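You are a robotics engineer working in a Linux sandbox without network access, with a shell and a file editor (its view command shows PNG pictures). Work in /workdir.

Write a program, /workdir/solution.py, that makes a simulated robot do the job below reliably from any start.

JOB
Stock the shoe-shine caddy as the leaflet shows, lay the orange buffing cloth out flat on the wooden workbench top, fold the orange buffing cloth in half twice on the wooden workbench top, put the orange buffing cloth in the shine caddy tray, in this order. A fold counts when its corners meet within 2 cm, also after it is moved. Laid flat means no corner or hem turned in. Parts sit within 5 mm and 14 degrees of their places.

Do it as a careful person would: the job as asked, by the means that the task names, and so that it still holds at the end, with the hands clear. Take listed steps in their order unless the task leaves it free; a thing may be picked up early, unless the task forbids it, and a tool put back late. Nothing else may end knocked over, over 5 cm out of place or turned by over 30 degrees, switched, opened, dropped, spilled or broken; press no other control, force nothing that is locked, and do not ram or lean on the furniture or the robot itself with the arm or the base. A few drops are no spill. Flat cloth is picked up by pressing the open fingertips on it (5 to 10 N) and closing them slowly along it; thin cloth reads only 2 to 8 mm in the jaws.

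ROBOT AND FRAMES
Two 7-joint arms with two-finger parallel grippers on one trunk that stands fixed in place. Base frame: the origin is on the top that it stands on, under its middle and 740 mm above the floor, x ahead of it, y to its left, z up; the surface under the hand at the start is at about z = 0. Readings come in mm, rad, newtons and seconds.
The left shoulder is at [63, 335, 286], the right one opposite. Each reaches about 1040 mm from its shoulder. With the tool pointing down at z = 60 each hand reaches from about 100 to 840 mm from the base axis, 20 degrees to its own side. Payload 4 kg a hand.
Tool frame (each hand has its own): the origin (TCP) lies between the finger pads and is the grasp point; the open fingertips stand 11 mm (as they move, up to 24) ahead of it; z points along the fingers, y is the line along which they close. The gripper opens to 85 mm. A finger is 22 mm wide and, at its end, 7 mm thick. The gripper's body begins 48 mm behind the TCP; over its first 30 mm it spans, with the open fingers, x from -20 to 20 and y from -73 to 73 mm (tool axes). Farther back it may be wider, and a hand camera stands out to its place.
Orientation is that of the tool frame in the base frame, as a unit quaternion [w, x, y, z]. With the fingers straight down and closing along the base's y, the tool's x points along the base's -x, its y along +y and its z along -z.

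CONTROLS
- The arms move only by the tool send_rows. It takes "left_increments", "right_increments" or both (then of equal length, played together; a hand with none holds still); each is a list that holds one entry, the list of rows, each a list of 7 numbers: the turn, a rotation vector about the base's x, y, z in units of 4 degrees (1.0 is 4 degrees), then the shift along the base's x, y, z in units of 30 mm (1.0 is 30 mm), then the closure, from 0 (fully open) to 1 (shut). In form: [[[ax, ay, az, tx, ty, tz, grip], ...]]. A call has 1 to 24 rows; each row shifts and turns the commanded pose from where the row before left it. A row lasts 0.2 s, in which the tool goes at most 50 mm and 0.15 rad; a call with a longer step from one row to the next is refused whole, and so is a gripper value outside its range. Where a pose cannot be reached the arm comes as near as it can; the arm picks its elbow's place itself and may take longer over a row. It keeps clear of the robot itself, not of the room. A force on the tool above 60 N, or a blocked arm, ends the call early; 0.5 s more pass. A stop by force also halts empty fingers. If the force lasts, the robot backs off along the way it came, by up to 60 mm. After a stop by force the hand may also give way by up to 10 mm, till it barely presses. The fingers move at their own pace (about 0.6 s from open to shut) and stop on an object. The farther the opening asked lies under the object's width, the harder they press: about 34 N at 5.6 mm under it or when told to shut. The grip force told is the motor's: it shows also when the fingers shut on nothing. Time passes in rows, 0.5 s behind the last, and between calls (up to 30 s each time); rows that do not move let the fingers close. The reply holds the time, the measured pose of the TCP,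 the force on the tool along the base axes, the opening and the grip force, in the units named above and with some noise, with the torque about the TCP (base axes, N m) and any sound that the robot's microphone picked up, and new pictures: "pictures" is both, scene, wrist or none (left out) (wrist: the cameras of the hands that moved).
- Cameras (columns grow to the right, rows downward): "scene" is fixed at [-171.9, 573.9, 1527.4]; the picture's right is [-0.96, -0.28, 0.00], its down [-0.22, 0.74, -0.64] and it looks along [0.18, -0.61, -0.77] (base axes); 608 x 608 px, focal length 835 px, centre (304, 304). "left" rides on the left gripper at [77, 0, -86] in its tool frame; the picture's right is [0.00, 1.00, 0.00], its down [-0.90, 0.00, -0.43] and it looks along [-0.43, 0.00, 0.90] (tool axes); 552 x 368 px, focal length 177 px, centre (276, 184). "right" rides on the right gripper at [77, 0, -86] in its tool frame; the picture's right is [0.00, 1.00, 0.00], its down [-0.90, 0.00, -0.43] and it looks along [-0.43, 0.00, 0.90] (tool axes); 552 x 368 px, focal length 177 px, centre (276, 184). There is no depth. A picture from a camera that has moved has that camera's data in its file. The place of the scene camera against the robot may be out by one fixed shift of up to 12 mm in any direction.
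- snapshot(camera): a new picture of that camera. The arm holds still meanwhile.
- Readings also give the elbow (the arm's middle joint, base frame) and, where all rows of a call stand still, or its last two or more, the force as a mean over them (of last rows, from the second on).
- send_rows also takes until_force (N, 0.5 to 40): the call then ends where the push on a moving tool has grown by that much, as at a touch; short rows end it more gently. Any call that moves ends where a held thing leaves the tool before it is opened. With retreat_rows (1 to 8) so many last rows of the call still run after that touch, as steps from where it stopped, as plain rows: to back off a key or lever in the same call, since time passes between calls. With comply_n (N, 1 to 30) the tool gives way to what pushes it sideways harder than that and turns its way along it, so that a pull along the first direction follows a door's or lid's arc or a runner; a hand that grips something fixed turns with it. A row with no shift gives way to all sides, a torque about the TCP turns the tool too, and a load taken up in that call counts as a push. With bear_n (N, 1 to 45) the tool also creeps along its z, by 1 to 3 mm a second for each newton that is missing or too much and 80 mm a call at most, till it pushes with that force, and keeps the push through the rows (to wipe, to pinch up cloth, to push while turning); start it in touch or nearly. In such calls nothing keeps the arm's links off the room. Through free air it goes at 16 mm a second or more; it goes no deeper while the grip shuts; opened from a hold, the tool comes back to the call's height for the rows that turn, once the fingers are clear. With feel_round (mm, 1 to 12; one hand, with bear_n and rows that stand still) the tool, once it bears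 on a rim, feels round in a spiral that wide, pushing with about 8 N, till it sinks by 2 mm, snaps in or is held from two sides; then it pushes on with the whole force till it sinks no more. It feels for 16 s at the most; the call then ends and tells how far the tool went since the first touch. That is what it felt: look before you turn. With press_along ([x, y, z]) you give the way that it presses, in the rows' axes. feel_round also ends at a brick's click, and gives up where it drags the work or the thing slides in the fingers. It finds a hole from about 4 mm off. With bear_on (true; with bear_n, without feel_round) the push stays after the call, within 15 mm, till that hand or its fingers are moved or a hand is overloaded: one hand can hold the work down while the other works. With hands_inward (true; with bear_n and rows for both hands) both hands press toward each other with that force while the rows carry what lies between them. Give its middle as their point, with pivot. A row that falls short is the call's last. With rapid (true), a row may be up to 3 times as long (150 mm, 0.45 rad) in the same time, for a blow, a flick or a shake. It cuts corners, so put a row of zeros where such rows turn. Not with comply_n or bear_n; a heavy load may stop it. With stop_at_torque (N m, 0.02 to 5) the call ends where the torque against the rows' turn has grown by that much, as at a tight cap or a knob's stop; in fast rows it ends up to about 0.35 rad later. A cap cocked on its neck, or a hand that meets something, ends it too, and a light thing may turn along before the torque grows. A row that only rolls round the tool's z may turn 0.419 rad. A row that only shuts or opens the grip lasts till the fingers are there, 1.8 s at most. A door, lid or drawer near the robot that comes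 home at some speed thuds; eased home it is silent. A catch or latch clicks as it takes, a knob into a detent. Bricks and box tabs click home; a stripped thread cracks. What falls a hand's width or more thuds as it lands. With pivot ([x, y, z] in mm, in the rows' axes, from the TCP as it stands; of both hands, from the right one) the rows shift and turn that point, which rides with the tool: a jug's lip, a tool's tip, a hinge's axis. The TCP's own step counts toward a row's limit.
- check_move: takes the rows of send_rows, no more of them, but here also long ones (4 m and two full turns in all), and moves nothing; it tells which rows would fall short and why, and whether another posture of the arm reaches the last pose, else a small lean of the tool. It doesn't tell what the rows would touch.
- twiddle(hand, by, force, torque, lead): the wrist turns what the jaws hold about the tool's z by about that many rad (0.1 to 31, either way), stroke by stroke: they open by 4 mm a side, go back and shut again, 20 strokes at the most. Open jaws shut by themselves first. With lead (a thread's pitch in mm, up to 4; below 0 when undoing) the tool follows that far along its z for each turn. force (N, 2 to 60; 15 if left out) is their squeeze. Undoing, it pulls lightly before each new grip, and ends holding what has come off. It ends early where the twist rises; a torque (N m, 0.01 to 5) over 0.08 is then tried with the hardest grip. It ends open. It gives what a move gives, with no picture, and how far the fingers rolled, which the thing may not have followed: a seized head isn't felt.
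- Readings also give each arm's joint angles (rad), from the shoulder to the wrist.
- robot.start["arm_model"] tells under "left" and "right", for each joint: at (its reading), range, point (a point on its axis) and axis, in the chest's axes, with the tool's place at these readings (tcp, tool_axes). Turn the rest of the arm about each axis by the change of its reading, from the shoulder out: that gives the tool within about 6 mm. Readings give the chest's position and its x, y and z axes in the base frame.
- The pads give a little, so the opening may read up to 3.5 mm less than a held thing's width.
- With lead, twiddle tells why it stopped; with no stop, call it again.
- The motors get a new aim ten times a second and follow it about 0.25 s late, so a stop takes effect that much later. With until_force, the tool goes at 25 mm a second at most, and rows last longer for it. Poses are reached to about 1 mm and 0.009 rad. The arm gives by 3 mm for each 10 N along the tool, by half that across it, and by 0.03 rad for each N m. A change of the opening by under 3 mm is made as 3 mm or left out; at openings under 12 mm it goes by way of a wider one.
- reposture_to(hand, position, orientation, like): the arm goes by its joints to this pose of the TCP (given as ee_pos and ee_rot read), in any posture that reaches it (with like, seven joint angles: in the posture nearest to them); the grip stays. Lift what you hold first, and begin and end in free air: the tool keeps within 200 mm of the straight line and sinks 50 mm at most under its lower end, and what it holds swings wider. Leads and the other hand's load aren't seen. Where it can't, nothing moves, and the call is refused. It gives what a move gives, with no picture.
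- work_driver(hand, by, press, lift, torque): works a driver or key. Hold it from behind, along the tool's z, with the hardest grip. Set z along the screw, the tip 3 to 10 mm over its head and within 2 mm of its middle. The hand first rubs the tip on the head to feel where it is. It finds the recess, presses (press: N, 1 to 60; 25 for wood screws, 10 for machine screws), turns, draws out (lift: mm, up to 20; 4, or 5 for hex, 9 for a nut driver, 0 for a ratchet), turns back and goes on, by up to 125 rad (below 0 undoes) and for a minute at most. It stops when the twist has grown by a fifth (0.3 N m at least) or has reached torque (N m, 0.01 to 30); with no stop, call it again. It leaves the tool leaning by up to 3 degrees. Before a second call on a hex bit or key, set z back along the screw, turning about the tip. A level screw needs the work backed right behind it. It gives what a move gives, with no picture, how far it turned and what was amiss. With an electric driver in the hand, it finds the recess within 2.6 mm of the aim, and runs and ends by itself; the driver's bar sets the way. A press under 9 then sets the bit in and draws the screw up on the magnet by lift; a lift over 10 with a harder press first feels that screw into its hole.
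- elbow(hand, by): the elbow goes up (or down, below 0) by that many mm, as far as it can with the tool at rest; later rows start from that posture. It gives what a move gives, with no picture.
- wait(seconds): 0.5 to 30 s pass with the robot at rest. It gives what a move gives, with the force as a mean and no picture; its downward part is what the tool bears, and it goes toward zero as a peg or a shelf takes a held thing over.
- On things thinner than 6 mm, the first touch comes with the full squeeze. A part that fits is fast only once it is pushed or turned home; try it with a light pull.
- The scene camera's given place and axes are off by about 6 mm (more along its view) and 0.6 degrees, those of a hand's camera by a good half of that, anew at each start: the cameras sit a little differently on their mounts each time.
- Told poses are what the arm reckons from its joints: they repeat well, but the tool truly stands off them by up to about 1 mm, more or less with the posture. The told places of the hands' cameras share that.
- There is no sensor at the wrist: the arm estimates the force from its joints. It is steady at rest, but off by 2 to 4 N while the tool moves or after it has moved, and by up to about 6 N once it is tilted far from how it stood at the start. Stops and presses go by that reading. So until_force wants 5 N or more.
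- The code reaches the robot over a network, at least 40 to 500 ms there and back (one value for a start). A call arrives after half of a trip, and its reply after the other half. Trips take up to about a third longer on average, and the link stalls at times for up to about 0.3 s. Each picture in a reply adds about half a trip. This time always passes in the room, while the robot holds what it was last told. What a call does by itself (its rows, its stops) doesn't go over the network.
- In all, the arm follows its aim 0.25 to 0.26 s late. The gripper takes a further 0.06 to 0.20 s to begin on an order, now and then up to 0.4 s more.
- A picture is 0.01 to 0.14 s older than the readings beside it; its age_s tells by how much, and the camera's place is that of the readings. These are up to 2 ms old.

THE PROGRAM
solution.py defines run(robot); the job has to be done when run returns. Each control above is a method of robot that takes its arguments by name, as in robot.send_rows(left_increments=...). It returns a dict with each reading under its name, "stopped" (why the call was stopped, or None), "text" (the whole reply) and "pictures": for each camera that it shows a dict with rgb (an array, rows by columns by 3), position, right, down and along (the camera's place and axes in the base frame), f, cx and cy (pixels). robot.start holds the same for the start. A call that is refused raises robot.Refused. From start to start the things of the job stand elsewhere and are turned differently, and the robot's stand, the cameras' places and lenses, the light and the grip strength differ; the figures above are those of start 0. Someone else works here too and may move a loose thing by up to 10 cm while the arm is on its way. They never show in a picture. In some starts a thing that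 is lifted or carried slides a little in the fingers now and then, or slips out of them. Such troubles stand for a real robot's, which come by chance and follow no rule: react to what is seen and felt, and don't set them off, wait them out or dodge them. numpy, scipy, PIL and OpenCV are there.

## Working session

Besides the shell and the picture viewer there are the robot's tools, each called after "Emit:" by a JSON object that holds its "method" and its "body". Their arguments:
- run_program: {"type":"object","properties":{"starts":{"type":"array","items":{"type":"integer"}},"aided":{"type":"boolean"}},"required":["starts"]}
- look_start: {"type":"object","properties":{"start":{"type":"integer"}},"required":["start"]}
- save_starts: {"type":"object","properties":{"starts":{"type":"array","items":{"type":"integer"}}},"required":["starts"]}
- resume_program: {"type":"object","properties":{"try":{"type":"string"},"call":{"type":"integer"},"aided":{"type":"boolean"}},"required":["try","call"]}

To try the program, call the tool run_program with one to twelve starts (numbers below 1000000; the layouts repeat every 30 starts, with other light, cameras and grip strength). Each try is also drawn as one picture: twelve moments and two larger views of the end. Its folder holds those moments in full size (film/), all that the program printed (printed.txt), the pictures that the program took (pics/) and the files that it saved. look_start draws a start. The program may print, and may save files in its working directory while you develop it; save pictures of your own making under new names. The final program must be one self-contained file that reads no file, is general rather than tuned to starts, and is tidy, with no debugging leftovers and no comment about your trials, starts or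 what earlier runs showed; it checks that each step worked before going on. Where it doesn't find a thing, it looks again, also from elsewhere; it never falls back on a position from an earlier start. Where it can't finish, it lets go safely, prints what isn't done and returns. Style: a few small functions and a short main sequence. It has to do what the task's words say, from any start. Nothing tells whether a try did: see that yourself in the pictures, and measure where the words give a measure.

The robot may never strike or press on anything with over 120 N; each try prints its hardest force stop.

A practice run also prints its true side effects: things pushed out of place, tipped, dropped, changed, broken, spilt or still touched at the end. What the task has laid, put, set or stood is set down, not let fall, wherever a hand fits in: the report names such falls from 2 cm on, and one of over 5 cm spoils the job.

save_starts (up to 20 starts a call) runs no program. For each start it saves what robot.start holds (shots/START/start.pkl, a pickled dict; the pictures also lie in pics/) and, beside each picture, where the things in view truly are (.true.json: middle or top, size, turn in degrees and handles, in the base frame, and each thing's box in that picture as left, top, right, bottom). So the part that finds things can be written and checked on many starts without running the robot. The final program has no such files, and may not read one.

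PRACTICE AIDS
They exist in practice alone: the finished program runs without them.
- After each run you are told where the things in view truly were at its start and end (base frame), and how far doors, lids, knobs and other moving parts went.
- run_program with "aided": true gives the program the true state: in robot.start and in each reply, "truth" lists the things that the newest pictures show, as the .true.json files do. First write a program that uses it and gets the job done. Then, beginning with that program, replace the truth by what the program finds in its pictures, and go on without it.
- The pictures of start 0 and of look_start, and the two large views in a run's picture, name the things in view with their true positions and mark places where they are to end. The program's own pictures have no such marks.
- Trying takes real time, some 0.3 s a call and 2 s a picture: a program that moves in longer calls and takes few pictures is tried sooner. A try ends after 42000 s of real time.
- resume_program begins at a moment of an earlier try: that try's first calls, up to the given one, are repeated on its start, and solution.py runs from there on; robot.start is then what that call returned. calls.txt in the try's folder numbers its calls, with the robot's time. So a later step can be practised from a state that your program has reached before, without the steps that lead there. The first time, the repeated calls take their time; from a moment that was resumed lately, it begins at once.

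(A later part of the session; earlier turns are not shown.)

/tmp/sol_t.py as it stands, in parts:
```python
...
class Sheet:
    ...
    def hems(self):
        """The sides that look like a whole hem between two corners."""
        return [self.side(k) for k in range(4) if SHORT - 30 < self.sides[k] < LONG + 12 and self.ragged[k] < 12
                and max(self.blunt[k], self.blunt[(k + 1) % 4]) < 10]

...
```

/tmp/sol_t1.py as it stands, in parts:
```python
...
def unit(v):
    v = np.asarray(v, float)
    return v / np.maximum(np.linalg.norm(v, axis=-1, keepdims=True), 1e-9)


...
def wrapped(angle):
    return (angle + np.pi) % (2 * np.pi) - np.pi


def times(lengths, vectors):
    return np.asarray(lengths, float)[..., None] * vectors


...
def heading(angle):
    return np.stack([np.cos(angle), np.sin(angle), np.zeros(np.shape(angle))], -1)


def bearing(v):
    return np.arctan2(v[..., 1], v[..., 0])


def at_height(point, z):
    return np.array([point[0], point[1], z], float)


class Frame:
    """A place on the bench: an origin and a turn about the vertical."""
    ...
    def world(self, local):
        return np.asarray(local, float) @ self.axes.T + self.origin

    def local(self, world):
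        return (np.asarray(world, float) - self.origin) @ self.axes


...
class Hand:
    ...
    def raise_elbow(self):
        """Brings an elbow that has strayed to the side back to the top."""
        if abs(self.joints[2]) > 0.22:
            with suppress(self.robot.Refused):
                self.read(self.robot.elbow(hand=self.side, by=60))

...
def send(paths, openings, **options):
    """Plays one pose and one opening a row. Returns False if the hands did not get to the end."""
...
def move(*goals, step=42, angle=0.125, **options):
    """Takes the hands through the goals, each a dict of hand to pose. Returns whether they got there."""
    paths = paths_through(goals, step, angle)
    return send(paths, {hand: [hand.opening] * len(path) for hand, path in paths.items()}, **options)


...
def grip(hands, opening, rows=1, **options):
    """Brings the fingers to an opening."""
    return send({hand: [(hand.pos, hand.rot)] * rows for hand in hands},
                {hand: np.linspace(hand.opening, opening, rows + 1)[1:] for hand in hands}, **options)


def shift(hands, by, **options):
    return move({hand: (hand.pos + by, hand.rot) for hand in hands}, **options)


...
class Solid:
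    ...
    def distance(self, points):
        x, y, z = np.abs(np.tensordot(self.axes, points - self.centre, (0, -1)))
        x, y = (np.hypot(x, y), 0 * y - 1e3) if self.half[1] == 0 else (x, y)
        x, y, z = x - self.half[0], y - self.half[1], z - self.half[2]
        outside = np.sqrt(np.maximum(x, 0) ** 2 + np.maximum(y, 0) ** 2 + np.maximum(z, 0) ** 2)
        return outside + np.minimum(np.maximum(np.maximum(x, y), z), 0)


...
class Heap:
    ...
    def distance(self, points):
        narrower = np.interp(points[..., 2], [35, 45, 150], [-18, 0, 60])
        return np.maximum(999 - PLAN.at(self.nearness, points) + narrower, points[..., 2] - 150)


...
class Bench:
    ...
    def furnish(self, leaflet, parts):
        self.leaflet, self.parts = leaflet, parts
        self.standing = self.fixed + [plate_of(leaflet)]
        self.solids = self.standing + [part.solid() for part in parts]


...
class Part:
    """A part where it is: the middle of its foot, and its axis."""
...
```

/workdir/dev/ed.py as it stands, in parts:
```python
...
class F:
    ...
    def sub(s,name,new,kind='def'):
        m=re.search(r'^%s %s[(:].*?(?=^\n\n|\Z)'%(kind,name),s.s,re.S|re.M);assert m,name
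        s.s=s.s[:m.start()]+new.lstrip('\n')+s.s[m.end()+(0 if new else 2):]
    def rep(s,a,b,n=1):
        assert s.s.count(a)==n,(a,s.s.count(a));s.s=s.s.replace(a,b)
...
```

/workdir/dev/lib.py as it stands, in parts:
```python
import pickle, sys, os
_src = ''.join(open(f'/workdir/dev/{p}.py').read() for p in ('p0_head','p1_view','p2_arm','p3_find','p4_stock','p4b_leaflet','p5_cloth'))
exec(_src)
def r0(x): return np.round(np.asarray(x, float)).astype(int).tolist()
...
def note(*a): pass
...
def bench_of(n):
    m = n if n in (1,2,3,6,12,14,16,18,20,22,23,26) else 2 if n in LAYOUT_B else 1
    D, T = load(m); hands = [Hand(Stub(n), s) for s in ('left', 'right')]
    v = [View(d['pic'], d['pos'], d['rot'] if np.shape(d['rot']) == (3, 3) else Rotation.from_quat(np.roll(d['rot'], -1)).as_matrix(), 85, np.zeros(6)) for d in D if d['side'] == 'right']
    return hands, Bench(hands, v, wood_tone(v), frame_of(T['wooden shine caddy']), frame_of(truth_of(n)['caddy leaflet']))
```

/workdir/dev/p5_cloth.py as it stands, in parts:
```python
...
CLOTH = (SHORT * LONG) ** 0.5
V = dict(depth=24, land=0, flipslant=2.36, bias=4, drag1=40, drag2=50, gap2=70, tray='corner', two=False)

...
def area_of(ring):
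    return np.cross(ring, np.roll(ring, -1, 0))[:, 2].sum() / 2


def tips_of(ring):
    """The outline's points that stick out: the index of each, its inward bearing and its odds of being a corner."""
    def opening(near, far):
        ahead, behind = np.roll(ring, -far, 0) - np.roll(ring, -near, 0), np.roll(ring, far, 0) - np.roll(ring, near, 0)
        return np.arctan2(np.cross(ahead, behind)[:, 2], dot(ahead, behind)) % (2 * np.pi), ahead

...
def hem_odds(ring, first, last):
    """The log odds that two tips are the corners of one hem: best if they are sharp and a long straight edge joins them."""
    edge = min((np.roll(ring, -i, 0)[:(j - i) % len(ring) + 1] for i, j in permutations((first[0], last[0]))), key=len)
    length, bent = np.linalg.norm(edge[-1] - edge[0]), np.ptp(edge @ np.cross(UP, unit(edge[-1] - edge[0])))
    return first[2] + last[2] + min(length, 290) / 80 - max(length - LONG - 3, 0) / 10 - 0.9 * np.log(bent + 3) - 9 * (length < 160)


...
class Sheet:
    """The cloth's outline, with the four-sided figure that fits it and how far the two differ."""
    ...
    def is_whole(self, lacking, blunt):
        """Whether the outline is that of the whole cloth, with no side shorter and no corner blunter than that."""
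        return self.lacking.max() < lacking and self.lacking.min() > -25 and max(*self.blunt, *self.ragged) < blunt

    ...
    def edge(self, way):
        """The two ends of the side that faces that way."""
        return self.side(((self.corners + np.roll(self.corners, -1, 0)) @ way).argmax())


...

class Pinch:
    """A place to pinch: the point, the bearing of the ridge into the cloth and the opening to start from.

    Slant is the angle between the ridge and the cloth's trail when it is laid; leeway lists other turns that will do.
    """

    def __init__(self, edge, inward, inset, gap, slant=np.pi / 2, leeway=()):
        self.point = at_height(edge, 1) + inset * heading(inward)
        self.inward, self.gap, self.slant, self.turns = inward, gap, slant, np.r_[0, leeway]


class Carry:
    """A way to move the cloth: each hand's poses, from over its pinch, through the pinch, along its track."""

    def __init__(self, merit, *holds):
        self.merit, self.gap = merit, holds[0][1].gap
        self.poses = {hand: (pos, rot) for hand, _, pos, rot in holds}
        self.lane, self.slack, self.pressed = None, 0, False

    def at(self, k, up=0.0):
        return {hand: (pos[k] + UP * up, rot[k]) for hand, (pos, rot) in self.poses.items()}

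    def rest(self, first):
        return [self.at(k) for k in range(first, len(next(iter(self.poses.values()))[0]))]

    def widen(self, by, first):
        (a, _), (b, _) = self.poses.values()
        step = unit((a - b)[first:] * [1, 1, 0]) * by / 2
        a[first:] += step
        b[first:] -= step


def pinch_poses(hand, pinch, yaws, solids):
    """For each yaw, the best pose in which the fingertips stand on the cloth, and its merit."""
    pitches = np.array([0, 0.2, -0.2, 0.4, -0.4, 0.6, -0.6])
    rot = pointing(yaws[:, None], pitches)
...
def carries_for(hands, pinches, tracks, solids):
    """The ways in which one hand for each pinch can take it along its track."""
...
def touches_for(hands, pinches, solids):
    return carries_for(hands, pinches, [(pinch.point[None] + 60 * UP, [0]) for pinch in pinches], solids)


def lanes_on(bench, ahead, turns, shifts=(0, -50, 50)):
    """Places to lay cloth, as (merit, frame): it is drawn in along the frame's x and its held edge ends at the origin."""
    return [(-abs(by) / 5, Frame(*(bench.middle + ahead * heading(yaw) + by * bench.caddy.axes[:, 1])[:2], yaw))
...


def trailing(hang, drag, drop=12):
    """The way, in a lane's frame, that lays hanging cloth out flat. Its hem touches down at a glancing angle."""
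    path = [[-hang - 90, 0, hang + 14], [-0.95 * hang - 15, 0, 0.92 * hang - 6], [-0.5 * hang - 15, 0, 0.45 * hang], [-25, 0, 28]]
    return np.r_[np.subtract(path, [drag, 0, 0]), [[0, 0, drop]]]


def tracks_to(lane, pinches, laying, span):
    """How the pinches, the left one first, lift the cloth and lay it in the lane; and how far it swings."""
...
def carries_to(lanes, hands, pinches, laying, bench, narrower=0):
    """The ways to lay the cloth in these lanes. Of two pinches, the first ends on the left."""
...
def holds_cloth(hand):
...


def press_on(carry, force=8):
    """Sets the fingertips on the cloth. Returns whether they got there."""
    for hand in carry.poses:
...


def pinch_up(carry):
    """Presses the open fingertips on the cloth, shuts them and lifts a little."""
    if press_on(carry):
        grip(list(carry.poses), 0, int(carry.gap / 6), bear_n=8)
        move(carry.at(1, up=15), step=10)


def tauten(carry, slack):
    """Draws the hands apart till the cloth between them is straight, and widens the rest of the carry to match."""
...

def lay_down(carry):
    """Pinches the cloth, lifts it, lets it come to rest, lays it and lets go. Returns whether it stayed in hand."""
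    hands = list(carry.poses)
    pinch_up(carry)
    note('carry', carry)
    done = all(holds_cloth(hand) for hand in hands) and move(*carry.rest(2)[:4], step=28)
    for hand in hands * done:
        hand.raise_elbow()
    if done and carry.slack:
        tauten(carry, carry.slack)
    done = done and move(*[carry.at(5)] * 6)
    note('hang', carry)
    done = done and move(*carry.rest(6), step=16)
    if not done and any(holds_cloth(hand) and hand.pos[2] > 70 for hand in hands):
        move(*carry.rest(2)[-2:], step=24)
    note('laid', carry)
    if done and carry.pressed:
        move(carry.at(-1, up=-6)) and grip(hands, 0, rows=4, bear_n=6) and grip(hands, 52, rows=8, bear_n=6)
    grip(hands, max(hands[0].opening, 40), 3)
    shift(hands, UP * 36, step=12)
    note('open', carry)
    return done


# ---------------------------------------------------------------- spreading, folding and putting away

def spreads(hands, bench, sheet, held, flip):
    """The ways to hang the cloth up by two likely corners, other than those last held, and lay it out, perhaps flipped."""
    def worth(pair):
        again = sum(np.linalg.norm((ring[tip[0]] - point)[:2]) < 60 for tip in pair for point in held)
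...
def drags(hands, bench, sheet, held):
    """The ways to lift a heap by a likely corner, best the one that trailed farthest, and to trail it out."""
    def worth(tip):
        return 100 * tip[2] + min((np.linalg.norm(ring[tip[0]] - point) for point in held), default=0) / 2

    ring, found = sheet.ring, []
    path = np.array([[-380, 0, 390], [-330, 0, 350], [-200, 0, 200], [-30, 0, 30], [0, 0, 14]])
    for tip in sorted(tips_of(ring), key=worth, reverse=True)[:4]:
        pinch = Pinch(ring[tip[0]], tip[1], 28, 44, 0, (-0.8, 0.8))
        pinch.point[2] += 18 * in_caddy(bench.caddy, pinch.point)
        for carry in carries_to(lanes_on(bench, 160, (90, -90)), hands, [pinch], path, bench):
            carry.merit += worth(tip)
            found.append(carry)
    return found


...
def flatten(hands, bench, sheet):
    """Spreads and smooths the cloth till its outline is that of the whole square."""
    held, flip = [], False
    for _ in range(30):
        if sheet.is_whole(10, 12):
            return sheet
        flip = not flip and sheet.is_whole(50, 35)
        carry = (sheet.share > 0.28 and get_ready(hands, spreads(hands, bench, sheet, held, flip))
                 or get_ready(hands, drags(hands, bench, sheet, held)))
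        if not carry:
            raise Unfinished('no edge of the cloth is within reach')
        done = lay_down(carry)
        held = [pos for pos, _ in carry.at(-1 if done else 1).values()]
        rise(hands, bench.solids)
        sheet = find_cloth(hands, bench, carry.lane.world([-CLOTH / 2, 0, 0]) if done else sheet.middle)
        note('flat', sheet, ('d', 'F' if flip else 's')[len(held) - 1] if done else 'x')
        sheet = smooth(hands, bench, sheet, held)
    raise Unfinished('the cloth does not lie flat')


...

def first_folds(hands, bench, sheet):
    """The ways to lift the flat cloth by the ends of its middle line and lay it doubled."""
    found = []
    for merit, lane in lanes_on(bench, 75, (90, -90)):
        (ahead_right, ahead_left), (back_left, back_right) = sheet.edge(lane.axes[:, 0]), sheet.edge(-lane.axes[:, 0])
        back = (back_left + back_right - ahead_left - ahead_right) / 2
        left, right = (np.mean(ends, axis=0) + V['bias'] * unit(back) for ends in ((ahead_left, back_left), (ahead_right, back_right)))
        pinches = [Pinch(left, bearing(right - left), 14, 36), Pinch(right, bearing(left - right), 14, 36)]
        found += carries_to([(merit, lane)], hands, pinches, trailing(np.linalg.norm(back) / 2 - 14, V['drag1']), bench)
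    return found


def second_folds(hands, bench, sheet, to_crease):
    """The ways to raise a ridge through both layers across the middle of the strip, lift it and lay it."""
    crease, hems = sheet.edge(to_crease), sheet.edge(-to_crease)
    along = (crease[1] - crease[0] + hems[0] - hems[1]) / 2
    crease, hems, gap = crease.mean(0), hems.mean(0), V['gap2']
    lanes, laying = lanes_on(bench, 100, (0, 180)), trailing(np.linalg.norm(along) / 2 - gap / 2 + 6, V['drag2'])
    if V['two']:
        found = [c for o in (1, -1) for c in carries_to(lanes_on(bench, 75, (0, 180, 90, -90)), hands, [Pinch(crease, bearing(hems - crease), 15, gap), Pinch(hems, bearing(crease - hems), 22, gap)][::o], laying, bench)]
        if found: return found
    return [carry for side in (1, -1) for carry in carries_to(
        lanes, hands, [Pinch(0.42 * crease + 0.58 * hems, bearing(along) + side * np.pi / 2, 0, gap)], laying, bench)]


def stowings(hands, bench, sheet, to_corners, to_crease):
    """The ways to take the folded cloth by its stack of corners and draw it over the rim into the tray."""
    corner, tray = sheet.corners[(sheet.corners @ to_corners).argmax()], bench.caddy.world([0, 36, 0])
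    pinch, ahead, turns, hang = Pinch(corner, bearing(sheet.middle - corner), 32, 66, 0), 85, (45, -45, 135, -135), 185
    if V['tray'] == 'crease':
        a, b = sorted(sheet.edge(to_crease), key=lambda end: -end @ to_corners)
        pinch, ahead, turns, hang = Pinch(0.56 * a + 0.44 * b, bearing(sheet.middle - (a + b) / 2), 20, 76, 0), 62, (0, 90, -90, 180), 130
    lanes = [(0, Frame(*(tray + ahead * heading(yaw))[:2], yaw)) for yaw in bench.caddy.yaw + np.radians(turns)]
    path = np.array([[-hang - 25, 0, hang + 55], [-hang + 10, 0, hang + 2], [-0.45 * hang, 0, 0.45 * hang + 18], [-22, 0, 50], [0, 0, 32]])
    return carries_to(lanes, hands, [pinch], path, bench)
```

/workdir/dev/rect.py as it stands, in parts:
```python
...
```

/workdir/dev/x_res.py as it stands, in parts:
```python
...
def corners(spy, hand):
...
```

```bash
cd /workdir/dev
cat > t_map.py <<'E'
from lib import *
import time
for n in (1,2):
    hands,bench=bench_of(n); bench.furnish(Frame(*bench.caddy.world([170,345,0])[:2],bench.caddy.yaw),[Part(k,bench.caddy.world(k.well),UP) for k in KINDS])
    print('layout',n,r0(bench.middle),r0(bench.caddy.local(bench.middle)))
    shirt=[s for s in bench.fixed if isinstance(s,Heap)][0]
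    print('shirt edge u by v',[(v,next((u for u in range(-300,-800,-5) if shirt.distance(bench.caddy.world([[u,v,45]]))[0]<0),None)) for v in range(50,560,50)])
    def best(p):
        c=touches_for(hands,p,bench.solids); return max([x.merit for x in c],default=None)
    yaws=np.arange(-90,90,15); print('lane yaw (caddy frame - 90)'.ljust(22),*[f'{y:4d}' for y in yaws])
    for name,half,fwd,turn_ in (('fold2',54,0,0),('fold1',140,0,0),('hem+',135,135,np.pi/4),('hem-',135,-135,-np.pi/4)):
        for du,dv in ((0,0),(0,-70),(-60,-70)) if name=='fold2' else ((0,0),(0,-70)):
            row=[]
            for y in yaws:
                L=Frame(*(bench.middle+bench.caddy.axes@[du,dv,0])[:2],bench.caddy.yaw+np.radians(90+y))
                m=best([Pinch(L.world([fwd,s*half,0]),L.yaw-s*(np.pi/2+turn_),0,70 if name=='fold2' else 42) for s in (1,-1)]); row.append('   .' if m is None else f'{m:4.0f}')
            print(f'{name} {du} {dv}'.ljust(27),*row)
E
time python3 t_map.py
```

```text
layout 1 [436, -207, 0] [-328, 291, 0]
shirt edge u by v [(50, None), (100, None), (150, None), (200, None), (250, -655), (300, -545), (350, -560), (400, -590), (450, None), (500, None), (550, None)]
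lane yaw (caddy frame - 90)  -90  -75  -60  -45  -30  -15    0   15   30   45   60   75
fold2 0 0                     17    .   51   51   64   64   61   66    .   31   66   66
fold2 0 -70                   25    .    .    .   51   61   66   66    .   66   66   62
fold2 -60 -70                 53    .    .    .   28   28   66   66    .   66   66   66
fold1 0 0                    107  114  137  141  140  142  142  142  142  142  132  125
fold1 0 -70                   92  114  115  123  125  142  142  142  142  142  136  127
hem+ 0 0                       .    .    .   88  107  131  141  138    .    .    .  130
hem+ 0 -70                     .    .  104  122  139  141  142    .    .    .  142  138
hem- 0 0                     141  138    .    .    .  125  127  142  142  129   92    .
hem- 0 -70                   142    .    .    .  106   98  106  110  135  124    .    .
layout 2 [381, -121, 0] [-330, 288, 0]
shirt edge u by v [(50, None), (100, None), (150, None), (200, None), (250, -560), (300, -550), (350, -570), (400, -590), (450, -680), (500, None), (550, None)]
lane yaw (caddy frame - 90)  -90  -75  -60  -45  -30  -15    0   15   30   45   60   75
fold2 0 0                      .   51   64   66   66   38   60   66   66   63   51    .
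fold2 0 -70                    .    .    .   66   66    .   66   66   66   45    .    .
fold2 -60 -70                  .    .    .    .   51    .   65   66   66   65   27    .
fold1 0 0                    131  142  142  142  142  142  142  142  132  141  131  129
fold1 0 -70                   92   96  125  142  142  142  142  142  124   93   88   94
hem+ 0 0                     141  141  142  142  142  142  142  140    .    .    .  141
hem+ 0 -70                   141  138  138  142  142  142  142   84    .    .  142  113
hem- 0 0                     131  125    .    .    .  141  142  127   75   82   94  122
hem- 0 -70                   107    .    .    .  102  113  138   83    .    .    .   65
real	0m8.992s
user	0m9.003s
sys	0m0.458s
```

```bash
cd /workdir/dev; cp p5_cloth.py old_p5f.py; cat ed.py; python3 - <<'E'
from ed import F
with F('p5_cloth') as f:
    f.rep("V = dict(depth=24, land=0, flipslant=2.36, bias=4, drag1=40, drag2=50, gap2=70, tray='corner', two=False)",
          "V = dict(grip='S', gap1=40, low=False, gap2=70, force2=8, inset2=20, fold2='M', tray='corner', roll=0)")
    f.sub('Pinch', '''class Pinch:
    """A place to pinch: the point, the bearing of the ridge into the cloth and the opening to start from.

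    Slant is the angle between the ridge and the cloth's trail when it is laid; leeway lists other turns that will do.
    """

    def __init__(self, edge, inward, inset, gap, slant=np.pi / 2, leeway=()):
        self.point = at_height(edge, 1) + inset * heading(inward)
        self.inward, self.gap, self.slant, self.turns = inward, gap, slant, np.r_[0, leeway]
''')
    f.sub('Carry', '''class Carry:
    """A way to move the cloth: each hand's poses, from over its pinch, through the pinch, along its track."""

    def __init__(self, merit, *holds):
        self.merit, self.gap = merit, holds[0][1].gap
        self.poses = {hand: (pos, rot) for hand, _, pos, rot in holds}
        self.lane, self.taut, self.pressed, self.force, self.toward = None, False, False, 8, None

    def at(self, k, up=0.0):
        return {hand: (pos[k] + UP * up, rot[k]) for hand, (pos, rot) in self.poses.items()}

    def rest(self, first):
        return [self.at(k) for k in range(first, len(next(iter(self.poses.values()))[0]))]

    def span(self, k):
        (a, _), (b, _) = self.at(k).values()
        return np.linalg.norm(a - b)

    def widen(self, by, first):
        (a, _), (b, _) = self.poses.values()
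        step = unit((a - b)[first:] * [1, 1, 0]) * by / 2
        a[first:] += step
        b[first:] -= step
''')
    f.sub('trailing', '''def trailing(hang, drag, drop=12):
    """The way, in a lane's frame, that lays hanging cloth out flat. Its hem touches down at a glancing angle."""
    path = [[-hang - 90, 0, hang + 14], [-0.95 * hang - 15, 0, 0.92 * hang - 6], [-0.5 * hang - 15, 0, 0.45 * hang], [-25, 0, 28]]
    if drag and V['low']:
        return np.r_[np.subtract(path, [drag + 40, 0, 0]), [[-65, 0, 11], [0, 0, 8]]]
    return np.r_[np.subtract(path, [drag, 0, 0]), [[0, 0, drop]]]
''')
    f.sub('pinch_up', '''def stroke(hands, opening, force, toward=None):
    """Moves the pressed fingers to an opening. A finger that is on the side of the point toward stays where it is."""
    gaps = np.linspace(hands[0].opening, opening, 1 + int(abs(opening - hands[0].opening) / 5.5))
    paths = {}
    for hand in hands:
        along = hand.rot[:, 1] * [1, 1, 0]
        side = 0 if toward is None else np.sign((toward - hand.pos) @ along)
        paths[hand] = [(hand.pos + side * along * (gaps[0] - gap) / 2, hand.rot) for gap in gaps[1:]]
    return send(paths, {hand: gaps[1:] for hand in hands}, bear_n=force)


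def pinch_up(carry):
    """Presses the open fingertips on the cloth, shuts them and lifts a little."""
    if press_on(carry, carry.force):
        stroke(list(carry.poses), 0, carry.force, carry.toward)
        shift(carry.poses, UP * (8 + 0.3 * carry.force), step=10)
''')
    f.sub('tauten', '''def tauten(carry):
    """Draws the hands apart till the cloth between them is straight, and widens the rest of the carry to match."""
    a, b = carry.poses
    way, before, slack = unit((a.pos - b.pos) * [1, 1, 0]), a.force - b.force, 300 - carry.span(5)
    move({a: (a.pos + way * slack / 2, a.rot), b: (b.pos - way * slack / 2, b.rot)}, step=2.5, until_force=7)
    pull = max(0.0, (before - a.force + b.force) @ way / 2)
    carry.widen(np.linalg.norm(a.pos - b.pos) - carry.span(5) - 0.6 * pull, 5)
''')
    f.sub('lay_down', '''def lay_down(carry):
    """Pinches the cloth, lifts it, lets it come to rest, lays it and lets go. Returns whether it stayed in hand."""
    hands = list(carry.poses)
    pinch_up(carry)
    note('carry', carry)
    if carry.taut:
        carry.widen(min(np.linalg.norm(hands[0].pos - hands[1].pos) - carry.span(1), 0) - 6, 2)
    done = all(holds_cloth(hand) for hand in hands) and move(*carry.rest(2)[:4], step=28)
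    for hand in hands * done:
        hand.raise_elbow()
    if done and carry.taut:
        tauten(carry)
    done = done and move(*[carry.at(5)] * 6)
    note('hang', carry)
    if STAGE[0] == 'flat':
        done = done and move(*carry.rest(6), step=16)
    else:
        for goal in carry.rest(6):
            done = done and move(goal, step=16); note('step', carry)
    if not done and any(holds_cloth(hand) and hand.pos[2] > 70 for hand in hands):
        move(*carry.rest(2)[-2:], step=24)
    note('laid', carry)
    if done and carry.pressed and move(carry.at(-1, up=-6)) and grip(hands, 0, rows=4, bear_n=6):
        stroke(hands, carry.gap + 8, 6, None if carry.toward is None else carry.lane.world([-CLOTH / 2, 0, 0]))
    grip(hands, max(hands[0].opening, 36), 3)
    shift(hands, UP * 36, step=12)
    note('open', carry)
    return done
''')
    f.sub('spreads', '''def corner_pinches(ring, pair, flip):
    """The pinches at two tips of the outline; the first is the one that ends on the left."""
    tips = [(ring[k], inward) for k, inward, _ in pair]
    if np.cross(tips[0][0] - tips[1][0], heading(tips[0][1]) + heading(tips[1][1]))[2] < 0:
        tips.reverse()
    kind = V['grip'] if min(pair[0][2], pair[1][2]) > 0.0 and area_of(ring) > 0.55 * CLOTH ** 2 else 's'
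    depth, gap, turned = {'s': (28, 48, 0), 'S': (35, 60, 0), 'A': (27, 42, 0.7), 'B': (27, 42, -0.7)}[kind]
    slant = np.pi / 4 + turned
    pinches = [Pinch(tip + depth * heading(inward), inward + side * turned, 0, gap, np.pi - slant if flip else slant, (-0.2, 0.2) if turned else (-0.5, 0.5))
               for side, (tip, inward) in zip((1, -1), tips)]
    pinches[0].kind = pinches[1].kind = kind
    return pinches[::-1] if flip else pinches


def spreads(hands, bench, sheet, held, flip):
    """The ways to hang the cloth up by two likely corners, other than those last held, and lay it out, perhaps flipped.

    If the best two are out of reach, it is laid so that they come within reach.
    """
    def worth(pair):
        again = sum(np.linalg.norm((ring[tip[0]] - point)[:2]) < 60 for tip in pair for point in held)
        return 100 * (hem_odds(ring, *pair) - 0.3 * again ** 2)

    def helps(lane):
        now = Frame(*(pinches[0].point + pinches[1].point)[:2] / 2, bearing(pinches[0].point - pinches[1].point) - np.pi / 2)
        return bool(touches_for(hands, [Pinch(lane.world(now.local(pinch.point)), pinch.inward + lane.yaw - now.yaw, 0, pinch.gap, 0, pinch.turns[1:])
                                        for pinch in wanted], bench.solids))

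    ring, found, wanted = sheet.ring, [], None
    for pair in sorted(combinations(tips_of(ring), 2), key=worth, reverse=True)[:4]:
        if worth(pair) < -170 or found and worth(pair) + 150 < max(carry.merit for carry in found):
            break
        pinches, lanes = corner_pinches(ring, pair, flip), lanes_on(bench, 130, (90, -90))
        if wanted and not found and not flip and sheet.share > 0.55:
            lanes += [(merit + 60, lane) for merit, lane in lanes_on(bench, 130, (60, 120, -60, -120), (0, -70)) if helps(lane)]
        span = np.linalg.norm(pinches[0].point - pinches[1].point)
        for carry in carries_to(lanes, hands, pinches, trailing(280, 0, 22 if flip else 14), bench, max(span - 244, 0)):
            carry.merit, carry.taut, carry.pressed = carry.merit + worth(pair), True, not flip
            carry.toward = sheet.middle if pinches[0].kind in 'AB' else None
            carry.info = dict(flip=flip, grip=pinches[0].kind, odds=round(worth(pair) / 100, 1))
            found.append(carry)
        wanted = wanted or pinches
    return found
''')
    f.rep("""            carry.merit += worth(tip)
""", """            carry.merit, carry.pressed = carry.merit + worth(tip), True
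""")
    f.rep("Pinch(ring[tip[0]], tip[1], 28, 44, 0, (-0.8, 0.8))", "Pinch(ring[tip[0]], tip[1], 29, 48, 0, (-0.8, 0.8))")
    f.rep("""    held, flip = [], False
""", """    held, near_misses = [], 0
""")
    f.rep("""        flip = not flip and sheet.is_whole(50, 35)
""", """        near_misses += sheet.is_whole(60, 45)
        flip = sheet.is_whole(60, 45) and near_misses % 3 == 2
""")
    f.sub('first_folds', '''def strip_in(lane, length):
    """The corners that the cloth will have when it is laid doubled in a lane, those of the crease first."""
    return lane.world([[12, -length / 2, 0], [12, length / 2, 0], [-138, length / 2, 0], [-138, -length / 2, 0]])


def fold_lanes(hands, bench):
    """The lanes for the first fold in which the hands can make the second."""
    found = []
    for merit, lane in lanes_on(bench, 65, (60, 45, 120, 135, -120, -135, -60, -45), (0, -45)):
        strip = strip_in(lane, CLOTH)
        seconds = second_folds(hands, bench, strip[:2], strip[2:])
        if seconds:
            found.append((merit + 2 * max(carry.merit for carry in seconds), lane))
    return found


def first_folds(hands, bench, sheet, lanes):
    """The ways to lift the flat cloth by the ends of a middle line and lay it doubled."""
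    found = []
    for k in range(4):
        left, right = sheet.side(k).mean(0), sheet.side((k + 2) % 4).mean(0)
        pinches = [Pinch(left, bearing(right - left), 14, V['gap1']), Pinch(right, bearing(left - right), 14, V['gap1'])]
        near = [(merit, lane) for merit, lane in lanes if unit(left - right) @ lane.axes[:, 1] > 0.1]
        found += carries_to(near, hands, pinches, trailing(sheet.sides[k] / 2 - 14, 40), bench)
    return found
''')
    f.sub('second_folds', '''def second_folds(hands, bench, crease, hems):
    """The ways to raise a ridge through both layers across the middle of the strip, lift it and lay it."""
    along, across = (crease[1] - crease[0] + hems[0] - hems[1]) / 2, hems.mean(0) - crease.mean(0)
    middle, length, found = crease.mean(0) + across / 2, np.linalg.norm(along), []
    for side in (1, -1):
        yaw = bearing(across) + side * np.pi / 2
        if V['fold2'] == 'M':
            pinches = [Pinch(crease.mean(0), bearing(across), 15, V['gap2']), Pinch(hems.mean(0), bearing(-across), V['inset2'], V['gap2'])]
            lanes = [(0, Frame(*(middle + ahead * heading(yaw + turned))[:2], yaw + turned)) for turned in (0, 0.5, -0.5) for ahead in (90, 150)]
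            found += carries_to(lanes, hands, pinches[::side], trailing((length - V['gap2']) / 2 + 4, 45), bench)
            for carry in found: carry.force = V['force2']
        else:
            (a, a_goal), (b, b_goal) = (sorted(ends, key=lambda end: end @ heading(yaw)) for ends in (crease, hems))
            way = unit(a_goal + b_goal - a - b)
            pinches = [Pinch(a + 12 * way, bearing(b - a), 20, 50), Pinch(b + 12 * way, bearing(a - b), 18, 50)]
            goals = [a_goal + 20 * unit(b_goal - a_goal), b_goal + 18 * unit(a_goal - b_goal)]
            shares, heights = np.array([0.08, 0.25, 0.45, 0.56, 0.75, 0.95, 1.02, 1]), np.array([30, 80, 125, 125, 88, 35, 18, 13])
            tracks = [(pinch.point + times(shares, goal - pinch.point) + times(heights, UP), shares * wrapped(bearing(b_goal - a_goal) - bearing(b - a)))
                      for pinch, goal in zip(pinches, goals)]
            for carry in carries_for(hands, pinches, tracks, bench.solids):
                carry.lane = Frame(*middle[:2], yaw + np.pi)
                found.append(carry)
    return found
''')
    f.sub('stowings', '''def stowings(hands, bench, sheet, to_corners, to_crease):
    """The ways to take the folded cloth by its stack of corners and draw it over the rim into the tray."""
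    corner, tray = sheet.corners[(sheet.corners @ to_corners).argmax()], bench.caddy.world([0, 36, 0])
    pinch, ahead, turns = Pinch(corner, bearing(sheet.middle - corner), 50, 84, 0), 68, (45, -45, 135, -135)
    path = [[-205, 0, 215], [-170, 0, 175], [-80, 0, 100], [-22, 0, 50], [0, 0, 30]]
    if V['tray'] == 'crease':
        a, b = sorted(sheet.edge(to_crease), key=lambda end: -end @ to_corners)
        inward = bearing(sheet.middle - (a + b) / 2)
        pinch, ahead, turns = Pinch(0.55 * a + 0.45 * b + 14 * heading(inward), inward + np.pi / 2, 0, 56), 62, (0, -90, 180)
        path = [[-215, 0, 160], [-175, 0, 135], [-90, 0, 66], [-30, 0, 50], [0, 0, 31]]
    lanes = [(0, Frame(*(tray + ahead * heading(yaw))[:2], yaw)) for yaw in bench.caddy.yaw + np.radians(turns)]
    return carries_to(lanes, hands, [pinch], np.array(path), bench)
''')
E
cat > t_f.py <<'E'
from lib import *
import time
for n in (1,2):
    hands,bench=bench_of(n); bench.furnish(Frame(*bench.caddy.world([170,345,0])[:2],bench.caddy.yaw),[Part(k,bench.caddy.world(k.well),UP) for k in KINDS])
    d=lambda L:(int(round(np.degrees(wrapped(L.yaw-bench.caddy.yaw)))),r0(bench.caddy.local(L.world([-65,0,0])))[1])
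    for m in 'MC':
        V['fold2']=m; V['low']=True; t=time.time(); lanes=fold_lanes(hands,bench); print(n,m,round(time.time()-t),[(d(L),round(x)) for x,L in lanes])
        for yaw,du,dv in ((0,0,0),(15,30,-30),(-20,-20,30),(0,40,-40)):
            F_=Frame(*(bench.middle+bench.caddy.axes@[du,dv,0])[:2],bench.caddy.yaw+np.radians(yaw)); c=F_.world([[-147,-157,3],[147,-157,3],[147,157,3],[-147,157,3]])
            ring=np.concatenate([np.linspace(c[k-1],c[k],150,endpoint=False) for k in range(4)]); t=time.time()
            cs=sorted(first_folds(hands,bench,Sheet(ring),lanes),key=lambda c:-c.merit); print('   ',yaw,du,dv,round(time.time()-t),len(cs),[(d(c.lane),round(c.merit)) for c in cs[:4]])
E
python3 t_f.py
```

```text
import re
class F:
    def __init__(s,p): s.p='/workdir/dev/'+p+'.py';s.s=open(s.p).read()
    def sub(s,name,new,kind='def'):
        m=re.search(r'^%s %s[(:].*?(?=^\n\n|\Z)'%(kind,name),s.s,re.S|re.M);assert m,name
        s.s=s.s[:m.start()]+new.lstrip('\n')+s.s[m.end()+(0 if new else 2):]
    def rep(s,a,b,n=1):
        assert s.s.count(a)==n,(a,s.s.count(a));s.s=s.s.replace(a,b)
    def __enter__(s): return s
    def __exit__(s,t,*a):
        if t is None: open(s.p,'w').write(s.s)Traceback (most recent call last):
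  File "<stdin>", line 5, in <module>
  File "/workdir/dev/ed.py", line 5, in sub
    m=re.search(r'^%s %s[(:].*?(?=^\n\n|\Z)'%(kind,name),s.s,re.S|re.M);assert m,name
                                                                               ^
AssertionError: Pinch
Traceback (most recent call last):
  File "/workdir/dev/t_f.py", line 7, in <module>
    V['fold2']=m; V['low']=True; t=time.time(); lanes=fold_lanes(hands,bench); print(n,m,round(time.time()-t),[(d(L),round(x)) for x,L in lanes])
                                                      ^^^^^^^^^^
NameError: name 'fold_lanes' is not defined
```

```bash
cd /workdir && ls dev && wc -l dev/p*.py
```

```text
a41.py
a42.py
a_corner.py
a_peek.py
a_tips.py
a_tips2.py
a_tips3.py
base.py
chain.py
chain2.py
e1.py
e2.py
e3.py
e4.py
e5.py
e6.py
e7.py
e8.py
e9.py
ed.py
ex.sh
free.py
grid.py
kin.py
last.sh
lib.py
maps.py
mk.sh
mkc.sh
mks.sh
mock.py
mont.py
montage.py
mounts.pkl
old_p5.py
old_p5b.py
old_p5c.py
old_p5d.py
old_p5e.py
old_p5f.py
p0_head.py
p1_view.py
p2_arm.py
p3_find.py
p4_stock.py
p4b_leaflet.py
p5_cloth.py
rect.py
res.sh
s1.py
seq.py
summ.py
t_cal.py
t_col.py
t_f.py
t_find.py
t_held.py
t_leaf.py
t_m.py
t_m2.py
t_map.py
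t_mask.py
t_mast.py
t_mock.py
t_pick.py
t_plan.py
t_plan2.py
t_post.py
t_prof.py
t_rec.py
t_stock.py
tops.py
v42.py
x_cloth.py
x_flat.py
x_fold.py
x_leaf.py
x_note.py
x_pin.py
x_res.py
x_run.py
x_s0.py
x_spy.py
x_stock.py
x_truth.py
   18 dev/p0_head.py
  177 dev/p1_view.py
  248 dev/p2_arm.py
  330 dev/p3_find.py
  196 dev/p4_stock.py
   59 dev/p4b_leaflet.py
  471 dev/p5_cloth.py
 1499 total
```

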